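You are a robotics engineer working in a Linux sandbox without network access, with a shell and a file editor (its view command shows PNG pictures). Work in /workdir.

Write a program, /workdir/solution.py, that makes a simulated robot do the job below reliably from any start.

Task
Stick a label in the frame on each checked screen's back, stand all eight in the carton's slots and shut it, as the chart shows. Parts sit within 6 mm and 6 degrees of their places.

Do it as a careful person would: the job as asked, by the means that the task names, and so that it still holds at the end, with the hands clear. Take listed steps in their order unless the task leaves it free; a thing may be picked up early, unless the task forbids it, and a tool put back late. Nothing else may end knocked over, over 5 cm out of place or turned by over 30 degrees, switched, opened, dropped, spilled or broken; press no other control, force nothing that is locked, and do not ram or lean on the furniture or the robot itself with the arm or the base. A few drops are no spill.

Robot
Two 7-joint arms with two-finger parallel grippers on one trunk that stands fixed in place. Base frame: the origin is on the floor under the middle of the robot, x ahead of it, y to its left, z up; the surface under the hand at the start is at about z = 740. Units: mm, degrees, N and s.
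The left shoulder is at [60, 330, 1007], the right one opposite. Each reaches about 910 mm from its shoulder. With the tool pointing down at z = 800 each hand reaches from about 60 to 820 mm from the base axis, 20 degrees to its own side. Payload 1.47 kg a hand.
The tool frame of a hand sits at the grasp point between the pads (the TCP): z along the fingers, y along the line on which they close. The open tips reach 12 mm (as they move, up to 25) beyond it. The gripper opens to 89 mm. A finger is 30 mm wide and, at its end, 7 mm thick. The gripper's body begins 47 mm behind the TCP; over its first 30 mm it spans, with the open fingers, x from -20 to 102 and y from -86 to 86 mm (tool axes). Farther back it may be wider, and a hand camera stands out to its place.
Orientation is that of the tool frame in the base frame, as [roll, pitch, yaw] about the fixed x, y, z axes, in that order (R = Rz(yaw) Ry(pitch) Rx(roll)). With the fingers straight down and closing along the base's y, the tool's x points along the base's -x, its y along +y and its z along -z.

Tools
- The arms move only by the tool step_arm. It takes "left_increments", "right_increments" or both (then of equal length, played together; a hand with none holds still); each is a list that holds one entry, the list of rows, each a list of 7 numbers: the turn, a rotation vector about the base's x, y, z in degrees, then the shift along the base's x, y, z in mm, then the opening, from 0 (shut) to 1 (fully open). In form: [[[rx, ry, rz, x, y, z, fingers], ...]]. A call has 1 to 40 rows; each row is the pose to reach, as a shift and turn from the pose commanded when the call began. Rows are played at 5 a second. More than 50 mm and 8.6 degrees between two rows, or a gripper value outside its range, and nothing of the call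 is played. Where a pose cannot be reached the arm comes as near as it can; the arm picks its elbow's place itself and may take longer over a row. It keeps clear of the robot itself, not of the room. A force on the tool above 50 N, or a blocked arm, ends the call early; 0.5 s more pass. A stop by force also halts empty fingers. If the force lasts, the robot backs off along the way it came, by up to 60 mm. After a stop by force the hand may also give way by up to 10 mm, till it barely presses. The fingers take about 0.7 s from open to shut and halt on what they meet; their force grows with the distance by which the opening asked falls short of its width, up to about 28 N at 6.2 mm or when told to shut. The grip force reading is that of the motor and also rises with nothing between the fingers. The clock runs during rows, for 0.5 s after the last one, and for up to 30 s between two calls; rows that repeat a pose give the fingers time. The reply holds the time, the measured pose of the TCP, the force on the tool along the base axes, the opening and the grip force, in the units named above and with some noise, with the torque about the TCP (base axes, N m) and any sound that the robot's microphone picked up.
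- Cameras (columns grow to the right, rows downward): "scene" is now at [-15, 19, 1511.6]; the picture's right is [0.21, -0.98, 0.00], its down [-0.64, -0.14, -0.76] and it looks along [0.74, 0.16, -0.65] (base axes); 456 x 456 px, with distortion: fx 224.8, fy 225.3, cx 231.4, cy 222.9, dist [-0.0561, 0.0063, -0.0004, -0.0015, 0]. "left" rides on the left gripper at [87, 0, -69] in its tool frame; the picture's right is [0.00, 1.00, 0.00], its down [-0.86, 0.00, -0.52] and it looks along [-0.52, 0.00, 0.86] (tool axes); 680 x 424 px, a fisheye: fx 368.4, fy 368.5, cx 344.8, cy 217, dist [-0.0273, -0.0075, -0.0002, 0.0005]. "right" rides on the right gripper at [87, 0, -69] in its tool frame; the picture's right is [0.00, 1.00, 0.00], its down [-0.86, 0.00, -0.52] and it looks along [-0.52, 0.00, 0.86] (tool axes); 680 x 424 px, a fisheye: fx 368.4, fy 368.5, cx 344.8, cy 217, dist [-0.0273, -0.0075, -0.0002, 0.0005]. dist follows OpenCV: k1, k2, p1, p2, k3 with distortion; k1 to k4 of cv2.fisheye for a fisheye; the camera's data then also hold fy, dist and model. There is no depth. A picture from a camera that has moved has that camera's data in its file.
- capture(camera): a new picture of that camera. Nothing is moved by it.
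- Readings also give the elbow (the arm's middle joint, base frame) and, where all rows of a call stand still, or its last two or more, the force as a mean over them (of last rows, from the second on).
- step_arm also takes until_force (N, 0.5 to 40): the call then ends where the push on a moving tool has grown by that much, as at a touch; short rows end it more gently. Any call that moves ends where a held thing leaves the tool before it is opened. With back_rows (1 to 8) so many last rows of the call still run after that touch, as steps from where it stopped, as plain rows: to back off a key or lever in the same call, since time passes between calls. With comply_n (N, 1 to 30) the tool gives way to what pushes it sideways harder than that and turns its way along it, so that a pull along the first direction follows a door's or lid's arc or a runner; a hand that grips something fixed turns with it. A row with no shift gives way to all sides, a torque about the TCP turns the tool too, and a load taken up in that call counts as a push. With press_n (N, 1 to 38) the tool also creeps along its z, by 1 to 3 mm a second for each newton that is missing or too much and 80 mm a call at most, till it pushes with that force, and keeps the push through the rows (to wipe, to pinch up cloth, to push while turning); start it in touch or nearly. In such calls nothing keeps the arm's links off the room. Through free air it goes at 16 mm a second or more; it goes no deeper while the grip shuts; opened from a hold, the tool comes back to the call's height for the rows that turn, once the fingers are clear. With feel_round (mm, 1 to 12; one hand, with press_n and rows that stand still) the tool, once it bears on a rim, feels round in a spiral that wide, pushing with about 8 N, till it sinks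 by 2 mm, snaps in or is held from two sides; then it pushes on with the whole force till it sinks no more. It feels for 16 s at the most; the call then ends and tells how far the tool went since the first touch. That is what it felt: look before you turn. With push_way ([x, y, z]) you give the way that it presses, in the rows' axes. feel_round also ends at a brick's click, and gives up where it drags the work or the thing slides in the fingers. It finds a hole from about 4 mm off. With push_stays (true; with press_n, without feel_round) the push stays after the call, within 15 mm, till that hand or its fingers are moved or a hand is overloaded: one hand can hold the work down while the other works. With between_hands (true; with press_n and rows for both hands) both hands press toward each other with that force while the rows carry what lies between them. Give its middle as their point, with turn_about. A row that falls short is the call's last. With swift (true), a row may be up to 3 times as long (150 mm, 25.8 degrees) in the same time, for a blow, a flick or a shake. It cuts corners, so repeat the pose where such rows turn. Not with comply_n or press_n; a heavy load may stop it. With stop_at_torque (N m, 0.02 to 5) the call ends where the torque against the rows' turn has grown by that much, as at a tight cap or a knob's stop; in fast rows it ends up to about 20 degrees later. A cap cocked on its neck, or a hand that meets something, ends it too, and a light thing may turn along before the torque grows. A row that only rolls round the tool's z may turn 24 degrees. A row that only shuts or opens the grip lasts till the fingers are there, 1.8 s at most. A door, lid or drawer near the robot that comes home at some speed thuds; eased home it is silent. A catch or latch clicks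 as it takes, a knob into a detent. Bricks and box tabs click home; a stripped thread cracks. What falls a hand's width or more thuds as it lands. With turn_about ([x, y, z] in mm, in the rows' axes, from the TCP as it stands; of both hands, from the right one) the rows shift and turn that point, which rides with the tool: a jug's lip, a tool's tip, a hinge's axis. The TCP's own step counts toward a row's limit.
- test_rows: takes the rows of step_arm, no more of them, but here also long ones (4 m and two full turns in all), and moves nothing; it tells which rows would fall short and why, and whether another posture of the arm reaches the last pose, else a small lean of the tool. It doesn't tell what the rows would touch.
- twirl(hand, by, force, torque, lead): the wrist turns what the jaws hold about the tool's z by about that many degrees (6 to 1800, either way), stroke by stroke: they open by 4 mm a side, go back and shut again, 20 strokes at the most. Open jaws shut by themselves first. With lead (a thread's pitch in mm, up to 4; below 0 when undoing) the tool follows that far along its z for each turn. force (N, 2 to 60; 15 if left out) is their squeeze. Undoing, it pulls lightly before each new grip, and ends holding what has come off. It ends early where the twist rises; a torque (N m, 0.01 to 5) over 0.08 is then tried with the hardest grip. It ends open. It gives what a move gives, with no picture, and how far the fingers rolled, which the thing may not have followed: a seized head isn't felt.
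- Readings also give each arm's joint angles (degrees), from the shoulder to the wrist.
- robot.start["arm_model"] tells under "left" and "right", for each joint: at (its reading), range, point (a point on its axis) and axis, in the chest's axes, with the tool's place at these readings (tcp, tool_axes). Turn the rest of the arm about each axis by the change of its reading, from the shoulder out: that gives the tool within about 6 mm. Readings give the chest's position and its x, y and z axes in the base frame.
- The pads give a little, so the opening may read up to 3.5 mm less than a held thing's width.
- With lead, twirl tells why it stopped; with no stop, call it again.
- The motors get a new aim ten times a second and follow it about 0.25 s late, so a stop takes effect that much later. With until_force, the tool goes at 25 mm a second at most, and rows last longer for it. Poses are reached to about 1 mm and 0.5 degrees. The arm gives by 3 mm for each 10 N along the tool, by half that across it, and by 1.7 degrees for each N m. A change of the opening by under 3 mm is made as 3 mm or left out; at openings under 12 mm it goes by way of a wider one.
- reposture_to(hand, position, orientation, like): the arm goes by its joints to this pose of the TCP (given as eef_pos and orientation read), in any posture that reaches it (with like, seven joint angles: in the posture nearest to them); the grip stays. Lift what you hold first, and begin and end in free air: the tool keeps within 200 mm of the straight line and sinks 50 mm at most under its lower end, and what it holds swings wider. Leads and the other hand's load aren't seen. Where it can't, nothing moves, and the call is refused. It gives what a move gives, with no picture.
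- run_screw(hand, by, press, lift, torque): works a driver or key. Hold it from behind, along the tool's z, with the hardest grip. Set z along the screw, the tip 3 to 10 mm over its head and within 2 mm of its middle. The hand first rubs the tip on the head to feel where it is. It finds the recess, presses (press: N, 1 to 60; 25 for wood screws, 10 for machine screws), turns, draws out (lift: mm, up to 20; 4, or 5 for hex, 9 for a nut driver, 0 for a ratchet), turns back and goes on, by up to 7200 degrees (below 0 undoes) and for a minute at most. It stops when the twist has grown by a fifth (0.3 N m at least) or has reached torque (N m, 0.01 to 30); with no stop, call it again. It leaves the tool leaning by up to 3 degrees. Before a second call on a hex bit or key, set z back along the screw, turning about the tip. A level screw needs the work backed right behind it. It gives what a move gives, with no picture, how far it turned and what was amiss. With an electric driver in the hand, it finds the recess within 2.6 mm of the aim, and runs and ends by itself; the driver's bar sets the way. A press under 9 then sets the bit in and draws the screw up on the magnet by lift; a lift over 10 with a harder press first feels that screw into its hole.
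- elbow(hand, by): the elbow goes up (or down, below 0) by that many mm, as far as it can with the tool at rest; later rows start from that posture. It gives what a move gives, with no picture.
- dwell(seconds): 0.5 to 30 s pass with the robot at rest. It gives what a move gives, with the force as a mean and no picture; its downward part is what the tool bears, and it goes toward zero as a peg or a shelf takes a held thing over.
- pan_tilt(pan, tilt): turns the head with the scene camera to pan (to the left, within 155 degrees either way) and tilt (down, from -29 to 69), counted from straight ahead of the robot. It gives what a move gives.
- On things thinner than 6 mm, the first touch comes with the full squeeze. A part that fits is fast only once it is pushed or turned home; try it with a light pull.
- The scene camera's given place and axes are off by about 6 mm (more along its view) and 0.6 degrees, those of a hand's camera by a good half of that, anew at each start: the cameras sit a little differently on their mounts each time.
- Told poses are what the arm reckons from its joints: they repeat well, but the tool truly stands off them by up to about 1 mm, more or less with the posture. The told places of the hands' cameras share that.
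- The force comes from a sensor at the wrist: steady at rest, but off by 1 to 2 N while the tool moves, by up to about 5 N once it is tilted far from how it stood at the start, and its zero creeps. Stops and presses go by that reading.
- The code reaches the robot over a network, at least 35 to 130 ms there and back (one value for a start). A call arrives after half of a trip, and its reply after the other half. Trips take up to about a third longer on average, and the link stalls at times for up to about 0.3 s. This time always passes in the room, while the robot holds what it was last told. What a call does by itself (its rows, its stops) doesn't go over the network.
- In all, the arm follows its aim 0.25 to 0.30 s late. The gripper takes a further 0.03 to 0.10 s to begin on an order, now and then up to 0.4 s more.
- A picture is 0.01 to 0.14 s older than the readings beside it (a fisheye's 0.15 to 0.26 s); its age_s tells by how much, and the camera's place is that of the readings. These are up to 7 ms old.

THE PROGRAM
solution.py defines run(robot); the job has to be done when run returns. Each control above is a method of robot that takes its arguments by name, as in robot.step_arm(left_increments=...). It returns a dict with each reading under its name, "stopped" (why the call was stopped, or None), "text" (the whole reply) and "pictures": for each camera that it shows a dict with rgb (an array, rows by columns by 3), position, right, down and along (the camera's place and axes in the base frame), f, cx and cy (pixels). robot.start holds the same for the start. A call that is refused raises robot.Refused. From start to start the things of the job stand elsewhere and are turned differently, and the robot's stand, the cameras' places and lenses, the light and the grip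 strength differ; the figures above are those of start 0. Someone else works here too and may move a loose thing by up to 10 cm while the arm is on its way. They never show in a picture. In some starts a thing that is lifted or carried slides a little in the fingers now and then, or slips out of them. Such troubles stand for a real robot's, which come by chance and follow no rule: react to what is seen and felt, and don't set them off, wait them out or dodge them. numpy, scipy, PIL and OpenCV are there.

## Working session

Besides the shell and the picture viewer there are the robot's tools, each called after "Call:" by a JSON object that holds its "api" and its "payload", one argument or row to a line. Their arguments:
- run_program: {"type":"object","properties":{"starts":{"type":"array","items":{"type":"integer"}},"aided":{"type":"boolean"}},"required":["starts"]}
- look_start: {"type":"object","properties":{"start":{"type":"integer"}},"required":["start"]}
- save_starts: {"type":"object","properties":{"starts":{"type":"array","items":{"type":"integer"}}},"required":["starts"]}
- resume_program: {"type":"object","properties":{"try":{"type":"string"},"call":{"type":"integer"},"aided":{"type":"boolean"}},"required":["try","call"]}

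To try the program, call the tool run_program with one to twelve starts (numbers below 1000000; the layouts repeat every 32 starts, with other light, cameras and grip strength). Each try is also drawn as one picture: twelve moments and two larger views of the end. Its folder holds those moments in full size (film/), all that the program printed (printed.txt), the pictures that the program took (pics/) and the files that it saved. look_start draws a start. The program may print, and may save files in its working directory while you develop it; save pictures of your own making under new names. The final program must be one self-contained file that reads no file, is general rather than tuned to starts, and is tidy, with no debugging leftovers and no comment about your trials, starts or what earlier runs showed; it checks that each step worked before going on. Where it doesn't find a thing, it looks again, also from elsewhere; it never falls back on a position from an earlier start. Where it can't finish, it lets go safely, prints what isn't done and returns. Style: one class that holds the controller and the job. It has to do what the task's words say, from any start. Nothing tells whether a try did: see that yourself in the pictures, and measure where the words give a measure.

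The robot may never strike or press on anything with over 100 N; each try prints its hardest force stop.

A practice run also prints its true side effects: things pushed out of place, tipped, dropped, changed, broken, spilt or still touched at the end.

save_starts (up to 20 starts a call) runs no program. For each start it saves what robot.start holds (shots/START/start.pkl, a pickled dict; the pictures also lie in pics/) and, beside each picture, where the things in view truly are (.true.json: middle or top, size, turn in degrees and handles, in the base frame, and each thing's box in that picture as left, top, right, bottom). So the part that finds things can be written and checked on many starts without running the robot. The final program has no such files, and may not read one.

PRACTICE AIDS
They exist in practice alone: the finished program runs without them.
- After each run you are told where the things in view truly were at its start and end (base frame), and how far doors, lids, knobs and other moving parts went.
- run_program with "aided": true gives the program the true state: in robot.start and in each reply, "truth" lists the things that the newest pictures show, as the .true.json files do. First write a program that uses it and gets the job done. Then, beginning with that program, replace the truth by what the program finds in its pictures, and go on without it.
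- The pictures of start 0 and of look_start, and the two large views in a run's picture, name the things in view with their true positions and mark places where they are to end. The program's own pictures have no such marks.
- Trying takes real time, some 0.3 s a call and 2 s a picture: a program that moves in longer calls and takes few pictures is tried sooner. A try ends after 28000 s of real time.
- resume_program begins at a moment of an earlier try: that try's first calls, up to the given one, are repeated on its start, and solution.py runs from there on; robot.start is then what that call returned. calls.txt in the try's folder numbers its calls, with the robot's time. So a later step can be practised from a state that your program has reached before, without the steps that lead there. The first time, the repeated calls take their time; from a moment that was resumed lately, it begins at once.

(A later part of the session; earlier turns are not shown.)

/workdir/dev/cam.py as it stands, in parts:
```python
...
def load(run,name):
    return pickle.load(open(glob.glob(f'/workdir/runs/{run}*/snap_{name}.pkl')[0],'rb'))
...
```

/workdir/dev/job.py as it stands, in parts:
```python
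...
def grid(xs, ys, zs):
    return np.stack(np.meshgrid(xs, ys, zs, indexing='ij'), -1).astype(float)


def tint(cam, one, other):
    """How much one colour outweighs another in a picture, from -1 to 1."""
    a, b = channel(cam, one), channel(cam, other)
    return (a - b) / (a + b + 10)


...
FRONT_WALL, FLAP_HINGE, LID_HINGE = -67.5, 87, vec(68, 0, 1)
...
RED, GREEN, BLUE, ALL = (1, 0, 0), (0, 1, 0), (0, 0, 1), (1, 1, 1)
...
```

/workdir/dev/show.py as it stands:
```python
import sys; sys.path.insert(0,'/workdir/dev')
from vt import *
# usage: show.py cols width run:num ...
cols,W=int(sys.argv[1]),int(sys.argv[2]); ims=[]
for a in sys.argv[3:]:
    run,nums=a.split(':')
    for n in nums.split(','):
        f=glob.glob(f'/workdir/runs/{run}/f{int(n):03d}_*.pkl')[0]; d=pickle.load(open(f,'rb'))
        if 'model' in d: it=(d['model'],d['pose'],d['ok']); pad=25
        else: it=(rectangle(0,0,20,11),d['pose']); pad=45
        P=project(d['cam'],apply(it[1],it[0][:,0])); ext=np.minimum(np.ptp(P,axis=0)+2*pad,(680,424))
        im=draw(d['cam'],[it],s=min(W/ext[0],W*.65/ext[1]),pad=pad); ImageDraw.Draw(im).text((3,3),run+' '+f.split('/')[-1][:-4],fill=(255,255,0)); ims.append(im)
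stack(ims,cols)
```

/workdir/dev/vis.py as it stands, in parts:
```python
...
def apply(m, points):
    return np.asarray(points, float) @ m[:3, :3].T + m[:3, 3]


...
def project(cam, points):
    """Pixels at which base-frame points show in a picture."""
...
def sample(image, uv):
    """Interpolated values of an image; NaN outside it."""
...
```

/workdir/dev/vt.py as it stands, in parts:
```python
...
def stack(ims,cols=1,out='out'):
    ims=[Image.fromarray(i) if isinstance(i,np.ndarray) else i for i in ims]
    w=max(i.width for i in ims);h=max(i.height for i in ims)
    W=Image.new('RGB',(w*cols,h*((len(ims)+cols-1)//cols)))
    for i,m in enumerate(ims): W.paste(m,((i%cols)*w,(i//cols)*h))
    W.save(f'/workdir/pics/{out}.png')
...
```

Call:
{"api": "run_program", "payload": {
  "starts": [0,13],
  "aided": true
}}

```text
start 0: the program ran to its end; ended at 251 s after 145 calls; force stops 0; side effects: none; picture: runs/025_start0/film.png
truly, at the start (base frame, mm): checked screen middle [455.0, 430.0, 783.0], turned 0.0 degrees; stock label middle [537.0, -28.0, 815.0], turned -90.0 degrees; checked screen middle [485.0, 430.0, 783.0], turned 0.0 degrees; stock label middle [537.0, -60.0, 815.0], turned -90.0 degrees; checked screen middle [515.0, 430.0, 783.0], turned 0.0 degrees; stock label middle [537.0, -92.0, 815.0], turned -90.0 degrees; checked screen middle [545.0, 430.0, 783.0], turned 0.0 degrees; stock label middle [537.0, -124.0, 815.0], turned -90.0 degrees; checked screen middle [575.0, 430.0, 783.0], turned 0.0 degrees; stock label middle [537.0, -156.0, 815.0], turned -90.0 degrees; checked screen middle [605.0, 430.0, 783.0], turned 0.0 degrees; stock label middle [537.0, -188.0, 815.0], turned -90.0 degrees; checked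 screen middle [635.0, 430.0, 783.0], turned 0.0 degrees; stock label middle [537.0, -220.0, 815.0], turned -90.0 degrees; checked screen middle [665.0, 430.0, 783.0], turned 0.0 degrees; stock label middle [537.0, -252.0, 815.0], turned -90.0 degrees
truly, at the end (base frame, mm): checked screen middle [660.0, 149.0, 781.0], turned 180.0 degrees; stock label middle [537.0, -28.0, 815.0], turned -90.0 degrees; checked screen middle [485.0, 430.0, 783.0], turned 0.0 degrees; stock label middle [537.0, -60.0, 815.0], turned -90.0 degrees; checked screen middle [515.0, 430.0, 783.0], turned 0.0 degrees; stock label middle [537.0, -92.0, 815.0], turned -90.0 degrees; checked screen middle [545.0, 430.0, 783.0], turned 0.0 degrees; stock label middle [537.0, -124.0, 815.0], turned -90.0 degrees; checked screen middle [575.0, 430.0, 783.0], turned 0.0 degrees; stock label middle [537.0, -156.0, 815.0], turned -90.0 degrees; checked screen middle [605.0, 430.0, 783.0], turned 0.0 degrees; stock label middle [537.0, -188.0, 815.0], turned -90.0 degrees; checked screen middle [635.0, 430.0, 783.0], turned 0.0 degrees; stock label middle [537.0, -220.0, 815.0], turned -90.0 degrees; checked screen middle [665.0, 430.0, 783.0], turned 0.0 degrees; stock label middle [659.0, 150.0, 790.0], turned 103.0 degrees
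!! flap left
!! flap right
unfolded False False
!! lid not shut
labels [-0.7 0.2 -1.5]
low {'MAT': 0.62, 'other': 0.98, 'RACK_ROW': 0.88, 'LABEL_ROW': 0.76, 'LABEL': 0.98, 'SCREEN_TOP': 0.64, 'SCREEN': 0.75, 'match': 0.91, 'CARTON': 0.83} t=251
Not done: 8 screens have no label; 8 screens are not in their slots; the dust flaps are not folded in; the lid is not shut.

start 13: the program ran to its end; ended at 330 s after 198 calls; force stops 0; side effects: none; picture: runs/025_start13/film.png
truly, at the start (base frame, mm): checked screen middle [505.0, 280.0, 783.0], turned 0.0 degrees; stock label middle [587.0, -178.0, 815.0], turned -90.0 degrees; checked screen middle [535.0, 280.0, 783.0], turned 0.0 degrees; stock label middle [587.0, -210.0, 815.0], turned -90.0 degrees; checked screen middle [565.0, 280.0, 783.0], turned 0.0 degrees; stock label middle [587.0, -242.0, 815.0], turned -90.0 degrees; checked screen middle [595.0, 280.0, 783.0], turned 0.0 degrees; stock label middle [587.0, -274.0, 815.0], turned -90.0 degrees; checked screen middle [625.0, 280.0, 783.0], turned 0.0 degrees; stock label middle [587.0, -306.0, 815.0], turned -90.0 degrees; checked screen middle [655.0, 280.0, 783.0], turned 0.0 degrees; stock label middle [587.0, -338.0, 815.0], turned -90.0 degrees; checked screen middle [685.0, 280.0, 783.0], turned 0.0 degrees; stock label middle [587.0, -370.0, 815.0], turned -90.0 degrees; checked screen middle [715.0, 280.0, 783.0], turned 0.0 degrees; stock label middle [587.0, -402.0, 815.0], turned -90.0 degrees
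truly, at the end (base frame, mm): checked screen middle [711.0, -1.0, 781.0], turned 0.0 degrees; stock label middle [587.0, -178.0, 815.0], turned -90.0 degrees; checked screen middle [535.0, 280.0, 783.0], turned 0.0 degrees; stock label middle [587.0, -210.0, 815.0], turned -90.0 degrees; checked screen middle [565.0, 280.0, 783.0], turned 0.0 degrees; stock label middle [587.0, -242.0, 815.0], turned -90.0 degrees; checked screen middle [595.0, 280.0, 783.0], turned 0.0 degrees; stock label middle [587.0, -274.0, 815.0], turned -90.0 degrees; checked screen middle [625.0, 280.0, 783.0], turned 0.0 degrees; stock label middle [587.0, -306.0, 815.0], turned -90.0 degrees; checked screen middle [655.0, 280.0, 783.0], turned 0.0 degrees; stock label middle [587.0, -338.0, 815.0], turned -90.0 degrees; checked screen middle [685.0, 280.0, 783.0], turned 0.0 degrees; stock label middle [587.0, -370.0, 815.0], turned -90.0 degrees; checked screen middle [715.0, 280.0, 783.0], turned 0.0 degrees; stock label middle [709.0, -6.0, 790.0], turned -90.0 degrees
truly, parts that move: slotted screen carton right dust flap turns from 0 (shut) to 150 (open) degrees: 142 at the start, 142 to 142 on the way, 142 at the end; slotted screen carton left dust flap turns from 0 (shut) to 150 (open) degrees: 142 at the start, 142 to 142 on the way, 142 at the end; slotted screen carton tuck flap turns from 4 (shut) to 90 (open) degrees: 18 at the start, 18 to 18 on the way, 18 at the end; slotted screen carton lid turns from 0 (shut) to 175 (open) degrees: 113.1 at the start, 113.1 to 127.3 on the way, 127.3 at the end
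!! t=18 k=0 pick_label/pick_label stopped in row 4 (right hand): the held thing left the tool; the commanded  [] w 15.6 0.4 at [[567.0, -401.4, 904.4]]
!! t=54 k=0 return_screen/lower_screen stopped in row 18 (left hand): the force on the tool changed by as much as  [] w 2.8 0.4 at [[504.8, 250.1, 833.3]]
!! flap left
!! flap right
unfolded False False
!! lid not shut
!! lid not shut
!! lid not shut
!! lid not shut
Stopped: the lid does not stay shut.
labels [4.5 0.2 2.5]
low {'MAT': 0.61, 'other': 0.98, 'RACK_ROW': 0.65, 'LABEL_ROW': 0.9, 'LABEL': 1.0, 'SCREEN_TOP': 0.66, 'SCREEN': 0.73, 'match': 0.94, 'CARTON': 0.88} t=330
Not done: 8 screens have no label; 8 screens are not in their slots; the dust flaps are not folded in; the lid is not shut.
```

View /workdir/runs/025_start13/film.png

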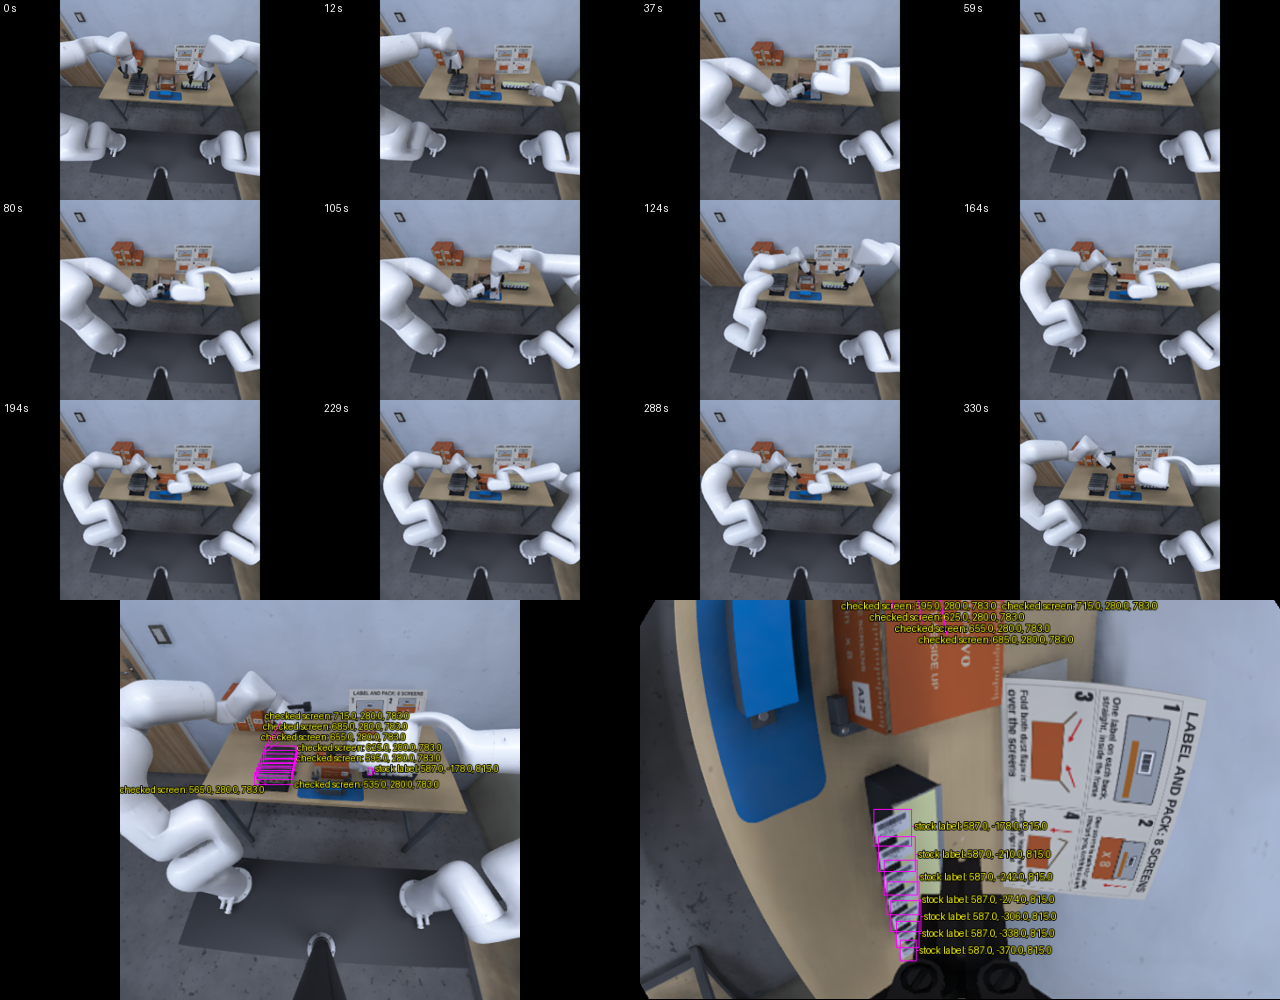

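```bash
cd /workdir/runs/025_start13; ls s0*; sed -n '/STATE flaps/,$p' log.txt | cut -c1-170 | head -90
```

```text
s019_flap_left.pkl
s020_flap_right.pkl
s021_flap_left.pkl
s022_flap_right.pkl
s023_lid.pkl
s024_lid.pkl
s025_lid.pkl
s026_lid.pkl
STATE flaps t=131.6
t=133.2 fold_flaps/fold_flaps left [547.1, 168.8, 1000.7] err [0.6 -0.1 -0.7 0.3 -0.4 0] F [-0.1  0.   0.4] w 0.0 q [14, 7, 5, 103, 0, 70, -161]
t=133.2 fold_flaps/fold_flaps right [547.3, -170.5, 1000.1] err [0.3 0.6 -0.1 0.1 -0.1 0] F [-0.1 -0.3 -0.2] w 0.0 q [133, -62, -76, 98, -60, 99, -123]
t=135.3 fold_flaps/fold_flaps/both left [609.0, 152.4, 963.1] err [-0.1 0.6 0 0.2 -0.1 0.2] F [-0.6  0.   0.8] w 0.0 q [-47, 12, 63, 122, 16, 27, -175]
t=135.3 fold_flaps/fold_flaps/both right [610.1, -150.3, 962.6] err [0.1 -0.3 0.7 0.2 0.1 -0.1] F [-1.2 -1.2  1. ] w 0.0 q [120, -80, -77, 115, -80, 66, -117]
t=136.9 fold_flaps/fold_flaps/both left [608.5, 151.5, 854.7] err [0.7 -0.1 0.5 0.2 -0.1 0.3] F [-0.8 -0.4  0.7] w 0.0 q [-40, 30, 54, 127, -13, 10, -158]
t=136.9 fold_flaps/fold_flaps/both right [610.3, -149.8, 855.4] err [-0.3 0.5 0.3 0.1 0.1 -0.1] F [-0.9 -1.2  1.1] w 0.0 q [120, -87, -89, 119, -93, 58, -115]
t=142.2 fold_flaps/fold_flaps/both left [609.3, 70.0, 851.2] err [-0.4 -0.7 -0.7 0.1 -0.2 -0.2] F [-0.85 -0.29  0.82] w 0.0 q [-20, 30, 43, 122, -17, 8, -145]
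t=142.2 fold_flaps/fold_flaps/both right [609.4, -69.0, 850.2] err [0.2 -0.2 -0.2 -0.2 0.1 0] F [-0.69 -1.21  1.17] w 0.0 q [132, -85, -91, 114, -96, 57, -106]
t=144.0 fold_flaps/fold_flaps/both left [608.7, 136.6, 954.1] err [0.1 -0.6 -0.6 0.1 -0.3 -0.1] F [-0.9 -0.5  0.9] w 0.0 q [-53, 20, 72, 122, -3, 24, -159]
t=144.0 fold_flaps/fold_flaps/both right [609.9, -135.9, 953.1] err [0 -0.6 0 -0.2 0 0] F [-0.7 -1.3  1. ] w 0.0 q [122, -81, -78, 115, -83, 65, -115]
t=146.0 fold_flaps/fold_flaps left [607.4, 115.8, 954.2] err [-0.4 0 -0.2 0.1 0.1 -0.1] F [-0.35  0.52  0.25] w 0.0 q [-16, 32, 50, 87, -25, 73, -143]
t=146.0 fold_flaps/fold_flaps right [608.0, -115.1, 954.1] err [-0.2 -0.9 -0.1 -0.3 -0.2 0.2] F [-0.08 -0.42 -0.36] w 0.0 q [150, -66, -86, 84, -66, 96, -124]
FLAP left True
FLAP right True
STATE lid t=146.0
t=150.7 shut_lid/shut_lid right [459.5, -45.4, 925.4] err [-0.7 -0.2 0.2 -0.1 -0.2 0.2] F [ 0.1 -0.1  2.3] w 0.0 q [128, -35, -76, 140, -94, 61, 19]
t=156.2 shut_lid/shut_lid left [788.0, 152.3, 857.5] err [0.9 -0.2 -0.4 0 0.1 -0.2] F [-2.1 -1.7  1.4] w 0.0 q [-35, 76, 61, 75, 29, 37, -109]
t=157.6 shut_lid/shut_lid left [788.1, 84.3, 856.9] err [0.3 -0.1 -0.3 0.1 -0.1 -0.3] F [-2.  -1.5  1.1] w 0.0 q [-28, 77, 62, 74, 30, 30, -108]
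t=163.8 shut_lid/shut_lid left [625.0, 77.7, 891.6] err [0.5 0.1 -0.9 0.3 0 -0.1] F [-1.3 -1.2  0.7] w 0.0 q [-28, 38, 50, 102, 16, 42, -88]
t=166.0 shut_lid/shut_lid left [624.9, 77.4, 877.5] err [0.7 0.2 -0.7 0 0 -0.2] F [-1.5 -0.9  0.9] w 0.0 q [-27, 40, 49, 102, 15, 41, -88]
t=166.0 shut_lid/shut_lid right [544.6, -44.8, 844.6] err [-0.4 0.1 0.1 -0.1 -0.1 0.3] F [-0.3  0.2  2.2] w 0.0 q [149, -43, -107, 128, -111, 57, 22]
t=168.3 shut_lid/shut_lid left [625.3, 77.4, 872.4] err [-0.1 -0.2 0.3 0 0 -0.2] F [-1.39 -0.89  0.89] w 0.0 q [-27, 40, 49, 102, 15, 40, -89]
t=168.3 shut_lid/shut_lid right [564.9, -44.4, 844.6] err [0 -0.4 -0.3 -0.1 0.2 -0.1] F [-0.76 -0.07  2.04] w 0.0 q [150, -45, -108, 125, -112, 56, 20]
t=169.7 shut_lid/shut_lid/push right [565.7, -44.2, 844.6] err [0.2 -0.6 -0.5 -0.1 0.2 -0.1] F [-1.03  0.11  2.07] w 0.0 q [150, -45, -108, 125, -112, 56, 19]
t=171.1 shut_lid/shut_lid/push right [567.1, -44.0, 844.9] err [0.4 -0.1 -0.4 -0.1 0.2 -0.1] F [-1.46  0.01  1.91] w 0.0 q [150, -45, -108, 125, -112, 56, 19]
t=172.6 shut_lid/shut_lid/push right [567.8, -43.9, 845.0] err [0.5 -0.1 -0.6 -0.1 0.2 -0.1] F [-1.67  0.08  1.91] w 0.0 q [150, -45, -108, 125, -112, 56, 19]
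t=174.0 shut_lid/shut_lid/push right [568.6, -44.0, 845.0] err [0.4 -0.1 -0.5 -0.1 0.2 -0.1] F [-1.73  0.12  1.88] w 0.0 q [150, -45, -109, 124, -112, 56, 19]
t=175.4 shut_lid/shut_lid/push right [569.2, -44.9, 845.1] err [-0.6 -0.1 -0.7 -0.1 0.2 -0.1] F [-1.76  0.85  1.84] w 0.0 q [150, -45, -109, 124, -112, 56, 19]
t=176.8 shut_lid/shut_lid/push right [570.0, -44.8, 845.2] err [-0.5 0 -0.7 -0.1 0.2 -0.1] F [-1.88  0.34  1.94] w 0.0 q [150, -45, -109, 124, -112, 56, 19]
t=178.3 shut_lid/shut_lid/push right [570.4, -44.7, 845.4] err [-0.4 -0.1 -1.1 -0.1 0.2 -0.2] F [-2.28 -0.06  1.99] w 0.0 q [150, -45, -109, 124, -112, 56, 19]
t=179.7 shut_lid/shut_lid/push right [571.1, -44.5, 844.4] err [-0.2 -0.7 -0.3 -0.1 0.2 -0.1] F [-1.57  0.58  2.17] w 0.0 q [150, -45, -109, 124, -112, 56, 19]
t=181.1 shut_lid/shut_lid/push right [571.5, -44.5, 844.7] err [-0.2 -0.7 -0.8 -0.1 0.1 -0.1] F [-2.74 -0.15  2.65] w 0.0 q [150, -45, -109, 124, -112, 56, 19]
t=182.6 shut_lid/shut_lid/push right [572.2, -44.6, 844.8] err [-0.3 -0.5 -0.7 0 0.1 -0.1] F [-3.15 -0.41  2.74] w 0.0 q [151, -45, -109, 124, -112, 56, 19]
t=184.0 shut_lid/shut_lid/push right [572.2, -44.6, 844.8] err [-0.3 -0.9 -1.1 0 0.1 -0.1] F [-3.12 -0.4   2.74] w 0.0 q [151, -45, -109, 124, -112, 56, 19]
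t=185.4 shut_lid/shut_lid/push right [572.2, -44.6, 844.8] err [-0.3 -1.2 -1.4 0 0.1 -0.1] F [-3.11 -0.38  2.72] w 0.0 q [151, -45, -109, 124, -112, 56, 19]
t=186.8 shut_lid/shut_lid/push right [572.4, -44.5, 844.9] err [-0.2 -1.4 -1.7 0 0.1 -0.1] F [-4.42 -0.95  3.21] w 0.0 q [151, -45, -109, 124, -111, 56, 18]
t=190.1 shut_lid/shut_lid left [625.1, 77.3, 866.1] err [3.2 0 -3.5 0.1 0 -0.1] F [-4.8  0.8  9.7] w 0.0 q [-27, 41, 49, 102, 15, 39, -89]
t=191.9 shut_lid/shut_lid right [549.3, -45.4, 847.6] err [-1 -0.2 -0.1 -0.1 0.2 -0.2] F [-0.1  0.3  2. ] w 0.0 q [149, -43, -106, 128, -111, 56, 21]
t=193.5 shut_lid/shut_lid left [625.8, 77.7, 857.4] err [-0.3 -0.7 0 0 0 -0.2] F [-1.25 -1.21  0.9 ] w 0.0 q [-26, 42, 48, 103, 15, 39, -90]
t=194.9 shut_lid/shut_lid/push left [625.8, 77.9, 856.3] err [-0.2 -0.7 -0.4 0 0 -0.2] F [-1.22 -1.18  1.05] w 0.0 q [-26, 42, 48, 103, 15, 38, -90]
t=196.4 shut_lid/shut_lid/push left [626.0, 78.0, 855.3] err [0 -0.9 -0.8 0.1 0 -0.2] F [-1.59 -1.11  2.92] w 0.0 q [-26, 42, 48, 103, 15, 38, -90]
t=197.8 shut_lid/shut_lid/push left [626.0, 78.0, 855.2] err [0.9 -0.9 -1.9 0.1 0 -0.2] F [-2.29 -0.75  4.89] w 0.0 q [-26, 42, 48, 103, 15, 38, -90]
t=199.2 shut_lid/shut_lid/push left [626.1, 78.0, 855.2] err [1.9 -1 -3.1 0.1 0 -0.1] F [-2.96 -0.4   6.6 ] w 0.0 q [-26, 42, 48, 102, 15, 38, -90]
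t=200.7 shut_lid/shut_lid/push left [626.1, 77.9, 855.0] err [2.6 -1 -3.7 0.3 0.1 0] F [-3.01  0.01  9.23] w 0.0 q [-26, 42, 48, 103, 15, 38, -90]
t=203.1 shut_lid/shut_lid left [625.7, 77.4, 901.6] err [0.2 -0.6 -0.1 0 0 -0.2] F [-1.42 -0.99  0.57] w 0.0 q [-28, 38, 50, 101, 16, 43, -87]
t=204.5 shut_lid/shut_lid/lid_is_shut/lid_is_shut right [523.7, -44.7, 880.8] err [-0.2 -0.4 -0.6 -0.1 0.2 -0.2] F [-0.28  0.    2.17] w 0.0 q [142, -38, -98, 132, -105, 
LID False
t=206.1 shut_lid/shut_lid left [624.9, 78.1, 879.4] err [-0.5 0.2 -0.3 0 0 -0.2] F [-1.4 -0.8  0.6] w 0.0 q [-27, 40, 49, 102, 15, 41, -88]
t=206.1 shut_lid/shut_lid right [544.5, -44.7, 844.4] err [-0.3 -0.2 0.2 -0.1 0.2 -0.1] F [-0.2  0.1  2. ] w 0.0 q [149, -43, -106, 129, -111, 57, 22]
t=208.3 shut_lid/shut_lid left [626.2, 76.8, 875.5] err [0.5 -1.1 0.5 -0.3 0 0.2] F [-1.45 -1.05  0.45] w 0.0 q [-27, 40, 49, 102, 15, 41, -89]
t=208.3 shut_lid/shut_lid right [565.5, -43.8, 845.0] err [0.6 0.3 -0.2 -0.1 -0.2 0.2] F [-0.02  0.08  2.01] w 0.0 q [150, -45, -108, 125, -111, 57, 20]
t=209.7 shut_lid/shut_lid/push right [566.4, -43.8, 845.1] err [0.6 0.3 -0.3 -0.1 -0.2 0.2] F [-0.13  0.13  2.11] w 0.0 q [150, -45, -108, 125, -111, 57, 20]
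t=211.1 shut_lid/shut_lid/push right [567.6, -43.8, 845.0] err [0.6 0.3 -0.1 -0.1 -0.2 0.2] F [-0.11  0.13  2.12] w 0.0 q [150, -45, -108, 124, -111, 57, 19]
t=212.6 shut_lid/shut_lid/push right [568.5, -44.7, 845.1] err [-0.3 0.3 -0.3 -0.1 -0.2 0.2] F [-0.15  0.17  2.04] w 0.0 q [150, -45, -108, 124, -111, 57, 19]
t=214.0 shut_lid/shut_lid/push right [569.4, -44.6, 845.3] err [-0.3 0.4 -0.5 -0.1 -0.2 0.2] F [-0.17  0.21  2.01] w 0.0 q [150, -45, -108, 124, -111, 56, 19]
t=215.4 shut_lid/shut_lid/push right [570.8, -44.6, 845.2] err [-0.3 0.6 -0.1 -0.1 -0.2 0.2] F [-0.22  0.17  2.06] w 0.0 q [151, -45, -109, 124, -111, 56, 19]
t=216.8 shut_lid/shut_lid/push right [571.5, -44.3, 845.3] err [0 0.5 -0.4 -0.1 -0.2 0.2] F [-0.22  0.19  2.05] w 0.0 q [151, -46, -109, 124, -112, 56, 19]
t=218.3 shut_lid/shut_lid/push right [572.6, -44.4, 845.1] err [-0.1 0.4 -0.2 -0.1 -0.2 0.2] F [-0.25  0.18  2.09] w 0.0 q [151, -46, -109, 124, -112, 56, 19]
t=219.7 shut_lid/shut_lid/push right [573.6, -44.3, 845.0] err [0 0.3 -0.1 -0.1 -0.2 0.2] F [-0.26  0.12  2.04] w 0.0 q [151, -46, -109, 124, -112, 56, 19]
t=221.1 shut_lid/shut_lid/push right [574.1, -44.2, 845.2] err [0.1 0.1 -0.6 0 -0.1 0.1] F [-1.3   0.13  2.31] w 0.0 q [151, -46, -109, 123, -111, 56, 18]
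t=222.6 shut_lid/shut_lid/push right [574.1, -44.2, 845.3] err [0.1 -0.2 -1.1 0 -0.1 0.1] F [-1.57  0.6   2.24] w 0.0 q [151, -46, -109, 123, -112, 56, 18]
t=224.0 shut_lid/shut_lid/push right [574.6, -44.2, 845.5] err [0.1 -0.1 -1.3 0 -0.2 0.2] F [-2.28 -0.04  2.54] w 0.0 q [151, -46, -109, 123, -111, 56, 18]
t=225.4 shut_lid/shut_lid/push right [574.8, -44.0, 845.5] err [0.3 -0.3 -1.5 0 -0.2 0.2] F [-3.13 -0.61  3.04] w 0.0 q [151, -46, -109, 123, -111, 56, 18]
t=229.2 shut_lid/shut_lid left [626.1, 76.7, 861.1] err [0.4 -1 0.7 -0.3 0 0.2] F [-1.3 -0.9  0.6] w 0.0 q [-26, 42, 48, 102, 14, 39, -89]
t=231.1 shut_lid/shut_lid right [549.7, -44.6, 848.4] err [-0.2 0.7 -0.3 -0.1 -0.2 0.2] F [0.1 0.2 2.1] w 0.0 q [149, -43, -106, 128, -110, 57, 21]
t=232.7 shut_lid/shut_lid left [626.2, 76.6, 857.8] err [0.8 -1.1 0.4 -0.3 0 0.2] F [-1.25 -0.88  0.51] w 0.0 q [-26, 42, 48, 102, 14, 39, -90]
t=234.1 shut_lid/shut_lid/push left [626.4, 76.9, 856.0] err [0.4 -1.3 0.5 -0.3 0 0.2] F [-1.36 -0.89  0.47] w 0.0 q [-26, 42, 48, 102, 14, 39, -90]
t=235.5 shut_lid/shut_lid/push left [626.4, 76.8, 855.2] err [0.9 -1.3 0 -0.3 0 0.2] F [-1.21 -1.02  1.26] w 0.0 q [-26, 42, 48, 102, 14, 39, -90]
t=237.0 shut_lid/shut_lid/push left [626.5, 76.8, 855.1] err [1.8 -1.4 -1.1 -0.2 0 0.2] F [-2.21 -0.51  4.3 ] w 0.0 q [-26, 42, 48, 102, 14, 39, -90]
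t=238.4 shut_lid/shut_lid/push left [626.5, 76.8, 855.0] err [2.7 -1.4 -2.1 -0.2 0 0.2] F [-3.08 -0.07  6.14] w 0.0 q [-26, 43, 48, 102, 14, 39, -90]
t=239.8 shut_lid/shut_lid/push left [626.5, 76.8, 854.9] err [3.3 -1.4 -2.9 -0.2 0 0.3] F [-3.84  0.32  7.87] w 0.0 q [-26, 43, 48, 102, 14, 39, -90]
t=241.2 shut_lid/shut_lid/push left [626.5, 76.7, 854.8] err [3.7 -1.4 -3.2 -0.2 0.1 0.3] F [-4.62  0.74  9.61] w 0.0 q [-26, 43, 48, 102, 14, 39, -90]
t=243.7 shut_lid/shut_lid left [626.5, 77.1, 901.4] err [0.3 -1.4 0.2 -0.2 0 0.1] F [-1.38 -0.99  0.36] w 0.0 q [-28, 38, 50, 101, 16, 44, -87]
t=245.1 shut_lid/shut_lid/lid_is_shut/lid_is_shut right [524.2, -44.9, 881.0] err [-0.4 0.1 -0.4 -0.1 -0.2 0.2] F [-0.34  0.09  2.03] w 0.0 q [143, -37, -98, 132, -104, 5
LID False
t=246.6 shut_lid/shut_lid left [625.7, 77.6, 874.3] err [-0.3 -0.6 0.2 -0.3 0 0.2] F [-1.1 -1.   0.2] w 0.0 q [-27, 40, 49, 102, 15, 41, -89]
t=246.6 shut_lid/shut_lid right [544.1, -44.6, 844.6] err [-0.2 -0.3 -0.2 -0.1 -0.2 0.2] F [-0.2  0.3  1.9] w 0.0 q [149, -42, -107, 128, -110, 57, 22]
t=248.9 shut_lid/shut_lid left [625.6, 77.3, 871.6] err [0.7 -0.5 -0.5 0 0 -0.2] F [-1.33 -1.03  0.35] w 0.0 q [-27, 40, 49, 102, 15, 40, -89]
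t=248.9 shut_lid/shut_lid right [565.6, -44.2, 845.2] err [0.2 0.5 -0.3 -0.1 0.1 -0.2] F [-0.24  0.11  2.16] w 0.0 q [150, -44, -109, 125, -111, 56, 19]
t=250.3 shut_lid/shut_lid/push right [566.5, -43.9, 844.9] err [0.5 0.2 -0.1 -0.1 0.1 -0.2] F [-0.25  0.12  2.08] w 0.0 q [150, -44, -109, 125, -111, 56, 19]
t=251.7 shut_lid/shut_lid/push right [567.7, -43.9, 845.1] err [0.5 0.5 -0.1 -0.1 0.1 -0.2] F [-0.2   0.1   2.02] w 0.0 q [151, -45, -109, 125, -111, 56, 19]
t=253.2 shut_lid/shut_lid/push right [568.6, -43.9, 845.0] err [0.5 0.3 -0.1 -0.1 0.1 -0.2] F [-0.23  0.15  1.96] w 0.0 q [151, -45, -109, 124, -111, 56, 19]
t=254.6 shut_lid/shut_lid/push right [569.7, -43.9, 845.2] err [0.4 0.5 -0.2 -0.1 0.1 -0.2] F [-0.26  0.22  1.98] w 0.0 q [151, -45, -109, 124, -111, 56, 19]
t=256.0 shut_lid/shut_lid/push right [570.5, -43.8, 845.1] err [0.5 0.3 -0.3 -0.1 0.1 -0.2] F [-0.21  0.27  1.99] w 0.0 q [151, -45, -109, 124, -111, 56, 19]
t=257.4 shut_lid/shut_lid/push right [571.5, -43.8, 845.1] err [0.5 0.3 -0.3 -0.1 0.1 -0.2] F [-0.27  0.28  1.99] w 0.0 q [151, -45, -109, 124, -111, 56, 19]
t=258.9 shut_lid/shut_lid/push right [572.7, -44.6, 844.9] err [-0.3 0.3 0 -0.1 0.1 -0.2] F [-0.13  0.19  1.98] w 0.0 q [151, -45, -109, 124, -111, 56, 19]
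t=260.3 shut_lid/shut_lid/push right [573.7, -44.6, 845.1] err [-0.3 0.5 -0.1 -0.1 0.1 -0.2] F [-0.21  0.18  2.14] w 0.0 q [151, -45, -109, 124, -112, 56, 18]
t=261.7 shut_lid/shut_lid/push right [574.3, -44.5, 845.3] err [-0.2 0.3 -0.6 0 0.1 -0.2] F [-1.56 -0.13  2.28] w 0.0 q [151, -45, -109, 124, -111, 56, 18]
t=263.1 shut_lid/shut_lid/push right [574.8, -44.5, 845.5] err [-0.2 0.4 -0.8 0 0.1 -0.2] F [-2.23 -0.3   2.49] w 0.0 q [151, -45, -109, 123, -111, 56, 18]
```

```bash
cd /workdir/dev; python3 - <<'E'
from vt import *
ims=[]
for f in ['025_start13/s023_lid','025_start0/s023_lid','025_start0/s024_lid','025_start13/s019_flap_left','025_start13/s021_flap_left','025_start13/s022_flap_right']:
    c=pickle.load(open(f'/workdir/runs/{f}.pkl','rb')); C=c['carton']
    im=Image.fromarray(c['rgb']); d=ImageDraw.Draw(im)
    if 'lid' in f:
        g=grid([FRONT_WALL - 1.5], range(0, 61, 2), np.arange(-24, 14, 0.5))
        print(np.round(np.nanmedian(sample(tint(c,RED,GREEN),project(c,apply(C,g))),(0,1))[::2],2))
        P=project(c,apply(C,g[:,::6,::8])).reshape(-1,2)
    else:
        side=1 if 'left' in f else -1
        gs=[grid(range(-30, 31, 3), ys, [12]) for ys in (side * np.arange(70, 81), side * np.arange(20, 41, 2))]
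        print([np.nanmedian(sample(tint(c,RED,BLUE),project(c,apply(C,g)))) for g in gs])
        P=np.concatenate([project(c,apply(C,g[::5,::5])).reshape(-1,2) for g in gs])
    for u,v in P: d.ellipse([u-1,v-1,u+1,v+1],fill=(0,255,0))
    ims.append(im.rotate(180).resize((510,318)))
stack(ims,3)
E
```

```text
[0.34 0.34 0.34 0.34 0.34 0.34 0.34 0.34 0.34 0.34 0.34 0.34 0.33 0.32 0.27 0.25 0.25 0.25 0.27 0.32 0.33 0.29 0.18 0.09 0.05 0.04 0.05 0.09 0.19 0.28 0.32 0.32 0.32 0.32 0.32 0.32 0.32 0.32]
[0.3  0.34 0.35 0.35 0.35 0.35 0.35 0.35 0.35 0.35 0.35 0.35 0.35 0.34 0.34 0.34 0.34 0.3  0.26 0.24 0.23 0.26 0.33 0.35 0.31 0.19 0.1  0.06 0.05 0.07 0.13 0.24 0.31 0.33 0.33 0.33 0.33 0.33]
[0.29 0.34 0.35 0.34 0.35 0.35 0.35 0.35 0.35 0.35 0.35 0.35 0.34 0.35 0.34 0.34 0.34 0.31 0.26 0.24 0.23 0.25 0.31 0.34 0.32 0.21 0.11 0.07 0.05 0.06 0.12 0.22 0.3  0.33 0.33 0.33 0.33 0.33]
[np.float32(-0.071014024), np.float32(-0.088287145)]
[np.float32(0.04503056), np.float32(-0.0940826)]
[np.float32(0.12135985), np.float32(-0.036891047)]
```

View /workdir/pics/out.png

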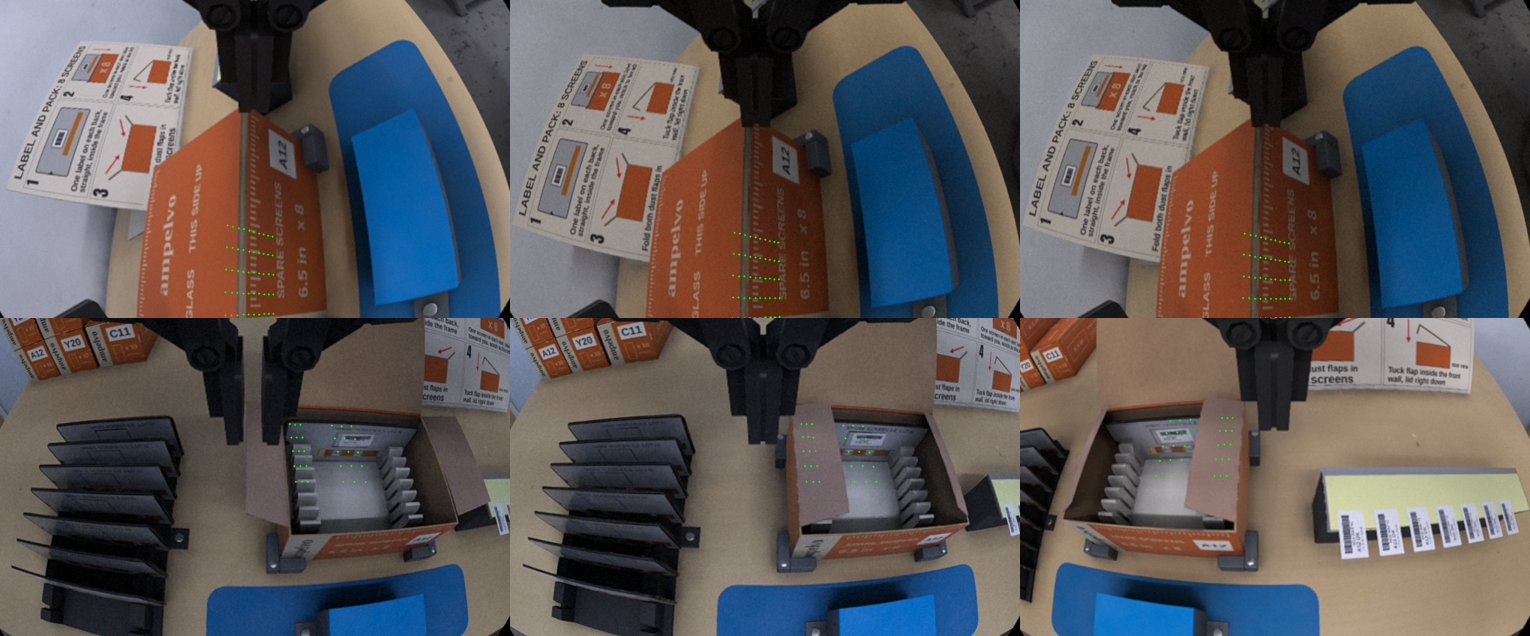

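```bash
cd /workdir/runs/025_start13; grep -n "LABEL\|match\|lay_label\|pick_label\|SCREEN " log.txt | cut -c1-170; cd ../025_start0;  grep -n "LABEL\|match\|lay_label\|SCREEN " log.txt | cut -c1-170; cd /workdir/dev; python3 show.py 4 380 025_start13:8,12,15 025_start0:15
```

```text
9:  fit 7 LABEL_ROW [583.9 -290.1 815.5 0 0 0.1] share 0.90
13:t=8.5 pick_label/pick_label repost right err [0.2 -0.1 0.2 0.1 0.1 0] [68, -29, -85, 140, -91, 9, -30]
14:t=9.9 pick_label/pick_label right [551.2, -401.3, 875.5] err [0.8 0 0 0.1 0.1 -0.1] F [0.1  0.16 1.9 ] w 23.6 q [79, -40, -98, 140, -121, 17, -10]
15:  fit 8 LABEL [587.2 -402 815.5 0 0 -0.1] share 1.00
16:t=12.1 pick_label/pick_label right [554.7, -401.9, 833.6] err [0.1 0.2 0.5 0.1 0 0] F [0.1 0.3 2.5] w 23.6 q [85, -48, -104, 139, -131, 24, -5]
17:t=14.7 pick_label/pick_label right [568.6, -401.9, 854.0] err [0.1 0 0 0.1 0 0] F [0.1 0.2 2.1] w 23.6 q [86, -45, -103, 136, -125, 21, -8]
18:t=16.1 pick_label/pick_label right [567.9, -402.0, 854.3] err [0 -0.2 -0.7 -0.2 0 0] F [-0.05  0.22  2.23] w 0.4 q [86, -45, -103, 137, -126, 21, -7]
19:!! t=18 k=0 pick_label/pick_label stopped in row 4 (right hand): the held thing left the tool; the commanded  [] w 15.6 0.4 at [[567.0, -401.4, 904.4]]
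20:t=17.5 pick_label/pick_label right [567.0, -401.4, 904.4] err [0.6 -29.2 28.9 -0.1 0 0] F [-0.1  0.2  2.7] w 0.4 q [79, -35, -96, 137, -111, 14, -15]
21:t=18.9 pick_label/pick_label right [567.2, -402.0, 945.2] err [0 -0.2 0.2 -0.2 0 0] F [0.  0.  2.5] w 0.4 q [69, -27, -86, 139, -92, 8, -28]
32:  fit 10 SCREEN [429.7 -69.9 930.1 -0.2 0.1 2] share 0.84
54:  fit 12 SCREEN [430.5 -66.9 929.7 0.1 0.3 0.2] share 0.80
56:  match 13 [0.5 0 0 0 0 0.5] score 0.94
57:t=80.1 stick_label/stick_label/lay_label right [409.4, -58.9, 981.5] err [-0.4 -0.2 -0.5 -0.2 -0.2 0] F [0.1 0.4 2.2] w 0.4 q [111, -37, -52, 145, -82, 66, 13]
58:t=81.6 stick_label/stick_label/lay_label right [409.6, -58.7, 968.9] err [-0.2 -0.6 0.3 -0.1 -0.2 0] F [-0.2  0.2  2.4] w 0.4 q [112, -36, -54, 146, -83, 65, 15]
59:t=82.8 stick_label/stick_label/lay_label right [409.6, -58.7, 968.9] err [-0.2 -0.6 0.3 -0.1 -0.2 0] F [-0.06  0.14  2.37] w 14.0 q [112, -36, -54, 146, -83, 65, 15]
60:t=87.6 stick_label/stick_label/lay_label right [416.1, -58.2, 954.8] err [0.2 -0.2 0.4 0 -0.1 0.1] F [-0.18  0.22  0.8 ] w 14.4 q [132, -43, -78, 119, -44, 77, -19]
61:t=89.0 stick_label/stick_label/lay_label right [416.1, -58.3, 954.3] err [0.5 0 0 0 0 0.1] F [ 0.03 -0.02  1.02] w 14.4 q [132, -44, -78, 120, -44, 77, -19]
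62:t=90.4 stick_label/stick_label/lay_label/push right [416.3, -58.4, 953.5] err [0.4 0.1 -0.7 0 0 0.1] F [-0.27 -0.22  2.81] w 14.4 q [132, -44, -78, 120, -44, 76, -19]
63:t=91.8 stick_label/stick_label/lay_label/push right [416.3, -58.4, 953.1] err [0.4 0.1 -1.5 -0.1 0 0.1] F [-0.26 -0.2   3.99] w 14.4 q [132, -44, -78, 120, -44, 76, -1
64:t=93.3 stick_label/stick_label/lay_label/push right [416.6, -58.6, 952.6] err [0.2 0.4 -1.9 -0.1 0.1 0] F [-0.33 -0.02  5.14] w 14.4 q [132, -44, -78, 120, -44, 76, -1
65:t=94.7 stick_label/stick_label/lay_label/push right [416.6, -58.6, 952.7] err [0.2 0.4 -2.5 -0.1 0.1 0] F [-0.27 -0.02  5.41] w 14.4 q [132, -44, -78, 120, -44, 76, -1
66:t=96.1 stick_label/stick_label/lay_label/push right [417.0, -58.2, 952.4] err [0.6 0.8 -2.7 -0.2 0 0.1] F [-0.18 -0.8   5.78] w 14.4 q [132, -44, -78, 120, -44, 76, -1
67:t=97.2 stick_label/stick_label/lay_label right [415.9, -59.2, 957.4] err [-0.4 -0.3 0.4 0 -0.1 0.1] F [ 0.  -0.2 -0.5] w 14.4 q [132, -43, -78, 119, -43, 77, -20]
68:t=99.0 stick_label/stick_label/lay_label right [430.7, -58.6, 954.1] err [0.1 0.6 0.1 0 -0.1 0.1] F [-0.66 -0.33  1.26] w 14.4 q [134, -43, -81, 117, -44, 77, -21]
69:t=100.4 stick_label/stick_label/lay_label/push right [430.4, -58.5, 953.5] err [0.2 0.2 -0.8 0 0 0.1] F [-0.98 -0.9   3.1 ] w 14.4 q [134, -43, -81, 117, -44, 76, -21]
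70:t=101.8 stick_label/stick_label/lay_label/push right [430.4, -58.5, 953.4] err [0.2 0.2 -1.9 0 0 0.1] F [-1.11 -1.22  4.08] w 14.4 q [134, -43, -81, 117, -44, 76, -21]
71:t=103.3 stick_label/stick_label/lay_label/push right [430.6, -58.6, 952.8] err [0.1 0.4 -2.2 0 0 0.1] F [-1.32 -1.52  5.34] w 14.4 q [134, -43, -81, 117, -44, 76, -21]
72:t=104.7 stick_label/stick_label/lay_label/push right [430.7, -58.5, 952.7] err [0.2 0.5 -2.6 -0.1 0 0.1] F [-1.39 -1.86  5.97] w 14.4 q [134, -43, -81, 117, -44, 76, -
73:t=105.7 stick_label/stick_label/lay_label right [430.5, -58.8, 957.0] err [-0.1 0.3 0.7 0 -0.1 0.1] F [-0.3 -0.2 -0.4] w 14.4 q [134, -43, -80, 117, -43, 77, -21]
75:  fit 14 SCREEN [430.4 -67.2 929.8 0.1 0.5 0] share 0.73
77:  match 15 [4.5 0.2 0 0 0 2.5] score 0.94
78:LABEL 0 lean 30 held [0.4 1.2 -0.1] inhand [0.5 0 0.5] 0.94 -> label [4.5 0.2 2.5] 0.94
9:  fit 7 LABEL_ROW [531.9 -139.8 815.5 0 0 -0.1] share 0.76
15:  fit 8 LABEL [538.8 -254.6 815.5 0 0 -0.4] share 0.98
30:  fit 10 SCREEN [430.5 -68.8 930.7 0.2 -0.5 -0.4] share 0.83
51:  fit 12 SCREEN [430.6 -68.8 930.4 0 -0.2 -0.2] share 0.81
53:  match 13 [0.2 2 0 0 0 0] score 0.91
54:t=79.7 stick_label/stick_label/lay_label right [409.7, -62.6, 981.4] err [-0.1 -0.1 0.1 0 0.2 -0.1] F [0.  0.1 0.1] w 0.4 q [110, -38, -51, 146, -83, 66, 13]
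55:t=81.2 stick_label/stick_label/lay_label right [410.2, -62.6, 969.6] err [-0.1 0.2 0.5 0.1 -0.2 0.2] F [ 0.  -0.1  0. ] w 0.4 q [110, -36, -53, 146, -83, 64, 15]
56:t=82.4 stick_label/stick_label/lay_label right [410.2, -62.6, 969.7] err [-0.1 0.2 0.4 0.1 -0.2 0.2] F [ 0.03 -0.01 -0.02] w 14.0 q [110, -36, -53, 146, -83, 64, 15]
57:t=87.4 stick_label/stick_label/lay_label right [416.1, -62.3, 955.7] err [0.2 -0.1 -0.3 -0.1 -0.4 0.2] F [-0.06 -0.3   3.11] w 14.4 q [131, -42, -78, 120, -43, 76, -19
58:t=88.9 stick_label/stick_label/lay_label right [416.9, -60.3, 954.8] err [0.2 0.9 0 -0.1 -0.3 0.2] F [-0.16  0.07  0.55] w 14.4 q [131, -42, -78, 120, -43, 76, -19]
59:t=90.3 stick_label/stick_label/lay_label/push right [416.8, -60.3, 954.3] err [0.2 0.8 -1 -0.1 -0.3 0.2] F [-0.26  0.01  1.61] w 14.4 q [131, -42, -78, 120, -43, 76, -
60:t=91.8 stick_label/stick_label/lay_label/push right [416.8, -60.1, 953.8] err [0.4 0.8 -2 -0.2 -0.3 0.2] F [-0.41 -0.33  3.28] w 14.4 q [131, -42, -78, 120, -43, 76, -
61:t=93.2 stick_label/stick_label/lay_label/push right [416.5, -60.3, 953.1] err [0.2 0.5 -2.2 -0.3 -0.2 0.2] F [-0.38 -0.36  4.77] w 14.4 q [131, -42, -78, 120, -44, 76,
62:t=94.7 stick_label/stick_label/lay_label/push right [416.6, -60.2, 953.1] err [0.3 0.6 -2.7 -0.3 -0.2 0.2] F [-0.19 -0.07  4.83] w 14.4 q [131, -42, -78, 120, -44, 76,
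63:t=96.2 stick_label/stick_label/lay_label/push right [417.0, -59.8, 952.7] err [0.7 1 -2.8 -0.3 -0.2 0.2] F [-0.39 -0.86  5.57] w 14.4 q [131, -42, -78, 120, -44, 76, -
64:t=97.2 stick_label/stick_label/lay_label right [416.2, -60.9, 958.2] err [-0.4 0.2 0.1 -0.1 -0.4 0.2] F [ 0.1 -0.1 -0.1] w 14.4 q [131, -42, -77, 120, -43, 76, -20]
65:t=99.1 stick_label/stick_label/lay_label right [430.3, -60.3, 955.2] err [0.3 0.3 -0.3 -0.1 -0.4 0.2] F [-0.06 -0.13  0.51] w 14.4 q [133, -42, -80, 118, -43, 76, -21]
66:t=100.7 stick_label/stick_label/lay_label/push right [430.3, -60.3, 954.6] err [0.3 0.3 -1.2 -0.1 -0.3 0.2] F [-0.08 -0.28  1.94] w 14.4 q [133, -42, -80, 118, -43, 76
67:t=102.2 stick_label/stick_label/lay_label/push right [430.4, -60.3, 954.1] err [0.3 0.4 -2.1 -0.1 -0.3 0.2] F [-0.43 -0.61  3.62] w 14.4 q [133, -42, -80, 118, -43, 76
68:t=103.6 stick_label/stick_label/lay_label/push right [430.6, -60.0, 953.2] err [0.6 0.6 -2 -0.2 -0.3 0.2] F [-0.85 -1.26  5.29] w 14.4 q [133, -42, -80, 118, -43, 76, 
69:t=104.7 stick_label/stick_label/lay_label right [430.1, -60.9, 958.0] err [-0.3 0.1 0.4 -0.1 -0.3 0.1] F [ 0.1  0.  -0.1] w 14.4 q [133, -43, -80, 117, -44, 77, -21]
71:  fit 14 SCREEN [430.3 -68.9 930.5 -0.1 -0.2 -0.2] share 0.75
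73:  match 15 [-0.7 0.2 0 0 0 -1.5] score 0.91
74:LABEL 0 lean 0 held [0.9 -1.1 -0.1] inhand [0.2 2 0] 0.91 -> label [-0.7 0.2 -1.5] 0.91
```

```bash
cd /workdir/dev; cat ../runs/024_start13/printed.txt | cut -c1-260; python3 - <<'E'
from vt import *
ims=[]
for n in (1,2,3,4,5,6,7,8):
    c=pickle.load(open(f'/workdir/runs/024_start13/s_R0_{n}.pkl','rb'))
    im=Image.fromarray((255*(c['rgb']/255.)**.6).astype('uint8')).crop((260,170,450,340)).resize((380,340),Image.LANCZOS)
    ims.append(im.rotate(0))
stack(ims,4)
E
```

```text
    touch:t45 far19.8/-0.2 F2.6 | open:t36 far19.9/0.1 F2.4 | 30:t30 far21.1/-0.1 F2.5 | 17:t16 far21.0/0.4 F2.3 | b60:t16 far19.9/0.4 F1.4 | b70:t15 far20.0/-0.3 F2.6 | b80:t9 far20.6/-0.2 F3.4 | b90:t1 far20.7/-0.4 F1.9
0 t=64 lean 30 held [0.1 -0.4 1.6] inhand [0 -0.2 -1] 0.94 -> label [1 1 0] 0.94
    touch:t45 far20.4/0.4 F2.4 | open:t0 far176.9/-114.2 F1.9 | 30:t30 far21.6/0.5 F2.3 | b70:t27 far21.1/0.4 F0.8 | b90:t23 far21.7/-0.3 F-0.2 | 18:t19 far21.2/-1.0 F2.2 | 14:t1 far23.3/-0.8 F2.0
1 t=142 lean 25 held [0.4 1.5 0.1] inhand [-0.2 -0.7 -1] 0.93 -> label [2.5 0.5 -1.5] 0.93
    touch:t45 far20.5/0.7 F2.2 | open:t35 far20.8/0.3 F2.1 | 30:t30 far21.7/-0.2 F2.2 | 17:t17 far21.5/-0.0 F2.1 | b60:t16 far21.6/0.3 F2.1 | b70:t16 far21.6/-0.7 F2.5 | b80:t1 far24.4/-0.5 F2.7 | b90:t2 far23.4/-1.9 F2.1
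2 t=214 lean 15 held [-0.4 2 -0.1] inhand [-0.5 -0.7 -2.5] 0.93 -> label [2.8 0.8 0] 0.93
!! t=241 do_job stopped in row 4 (right hand): the held thing left the tool; the comma [] 8.0 0.4
    touch:t45 far19.5/1.1 F2.1 | open:t45 far20.5/0.1 F1.8 | 30:t30 far20.7/0.2 F2.1 | b70:t26 far21.5/0.4 F0.5 | b90:t22 far21.0/0.7 F-0.3 | 18:t19 far20.4/-1.3 F1.7 | 14:t16 far20.7/-1.3 F4.4
3 t=289 lean 10 held [-0.8 1.4 0.2] inhand [0.8 -0.3 1.5] 0.92 -> label [1.7 1.3 1] 0.93
    touch:t45 far20.2/-0.4 F2.3 | open:t36 far20.2/-0.1 F2.2 | 30:t30 far21.4/-0.3 F2.2 | 17:t17 far21.2/-0.1 F1.9 | b60:t16 far21.3/0.2 F2.2 | b70:t15 far20.4/-0.5 F2.3 | b80:t1 far22.1/-1.6 F2.4 | b90:t2 far22.1/-1.0 F1.1
4 t=364 lean 5 held [1.6 -2.3 3.8] inhand [-0.3 -0.2 -2.5] 0.92 -> label [2 0.2 -0.5] 0.93
    touch:t45 far21.1/0.1 F2.2 | open:t44 far20.4/1.3 F2.1 | 30:t30 far21.3/0.2 F2.4 | b70:t27 far20.8/0.1 F0.5 | b90:t23 far20.4/0.4 F-0.2 | 18:t19 far20.9/-1.3 F2.1 | 14:t12 far20.5/-1.0 F3.1
5 t=441 lean 0 held [-0.6 2.2 0.4] inhand [0 0.5 0.5] 0.93 -> label [0.7 1.3 1] 0.94
```

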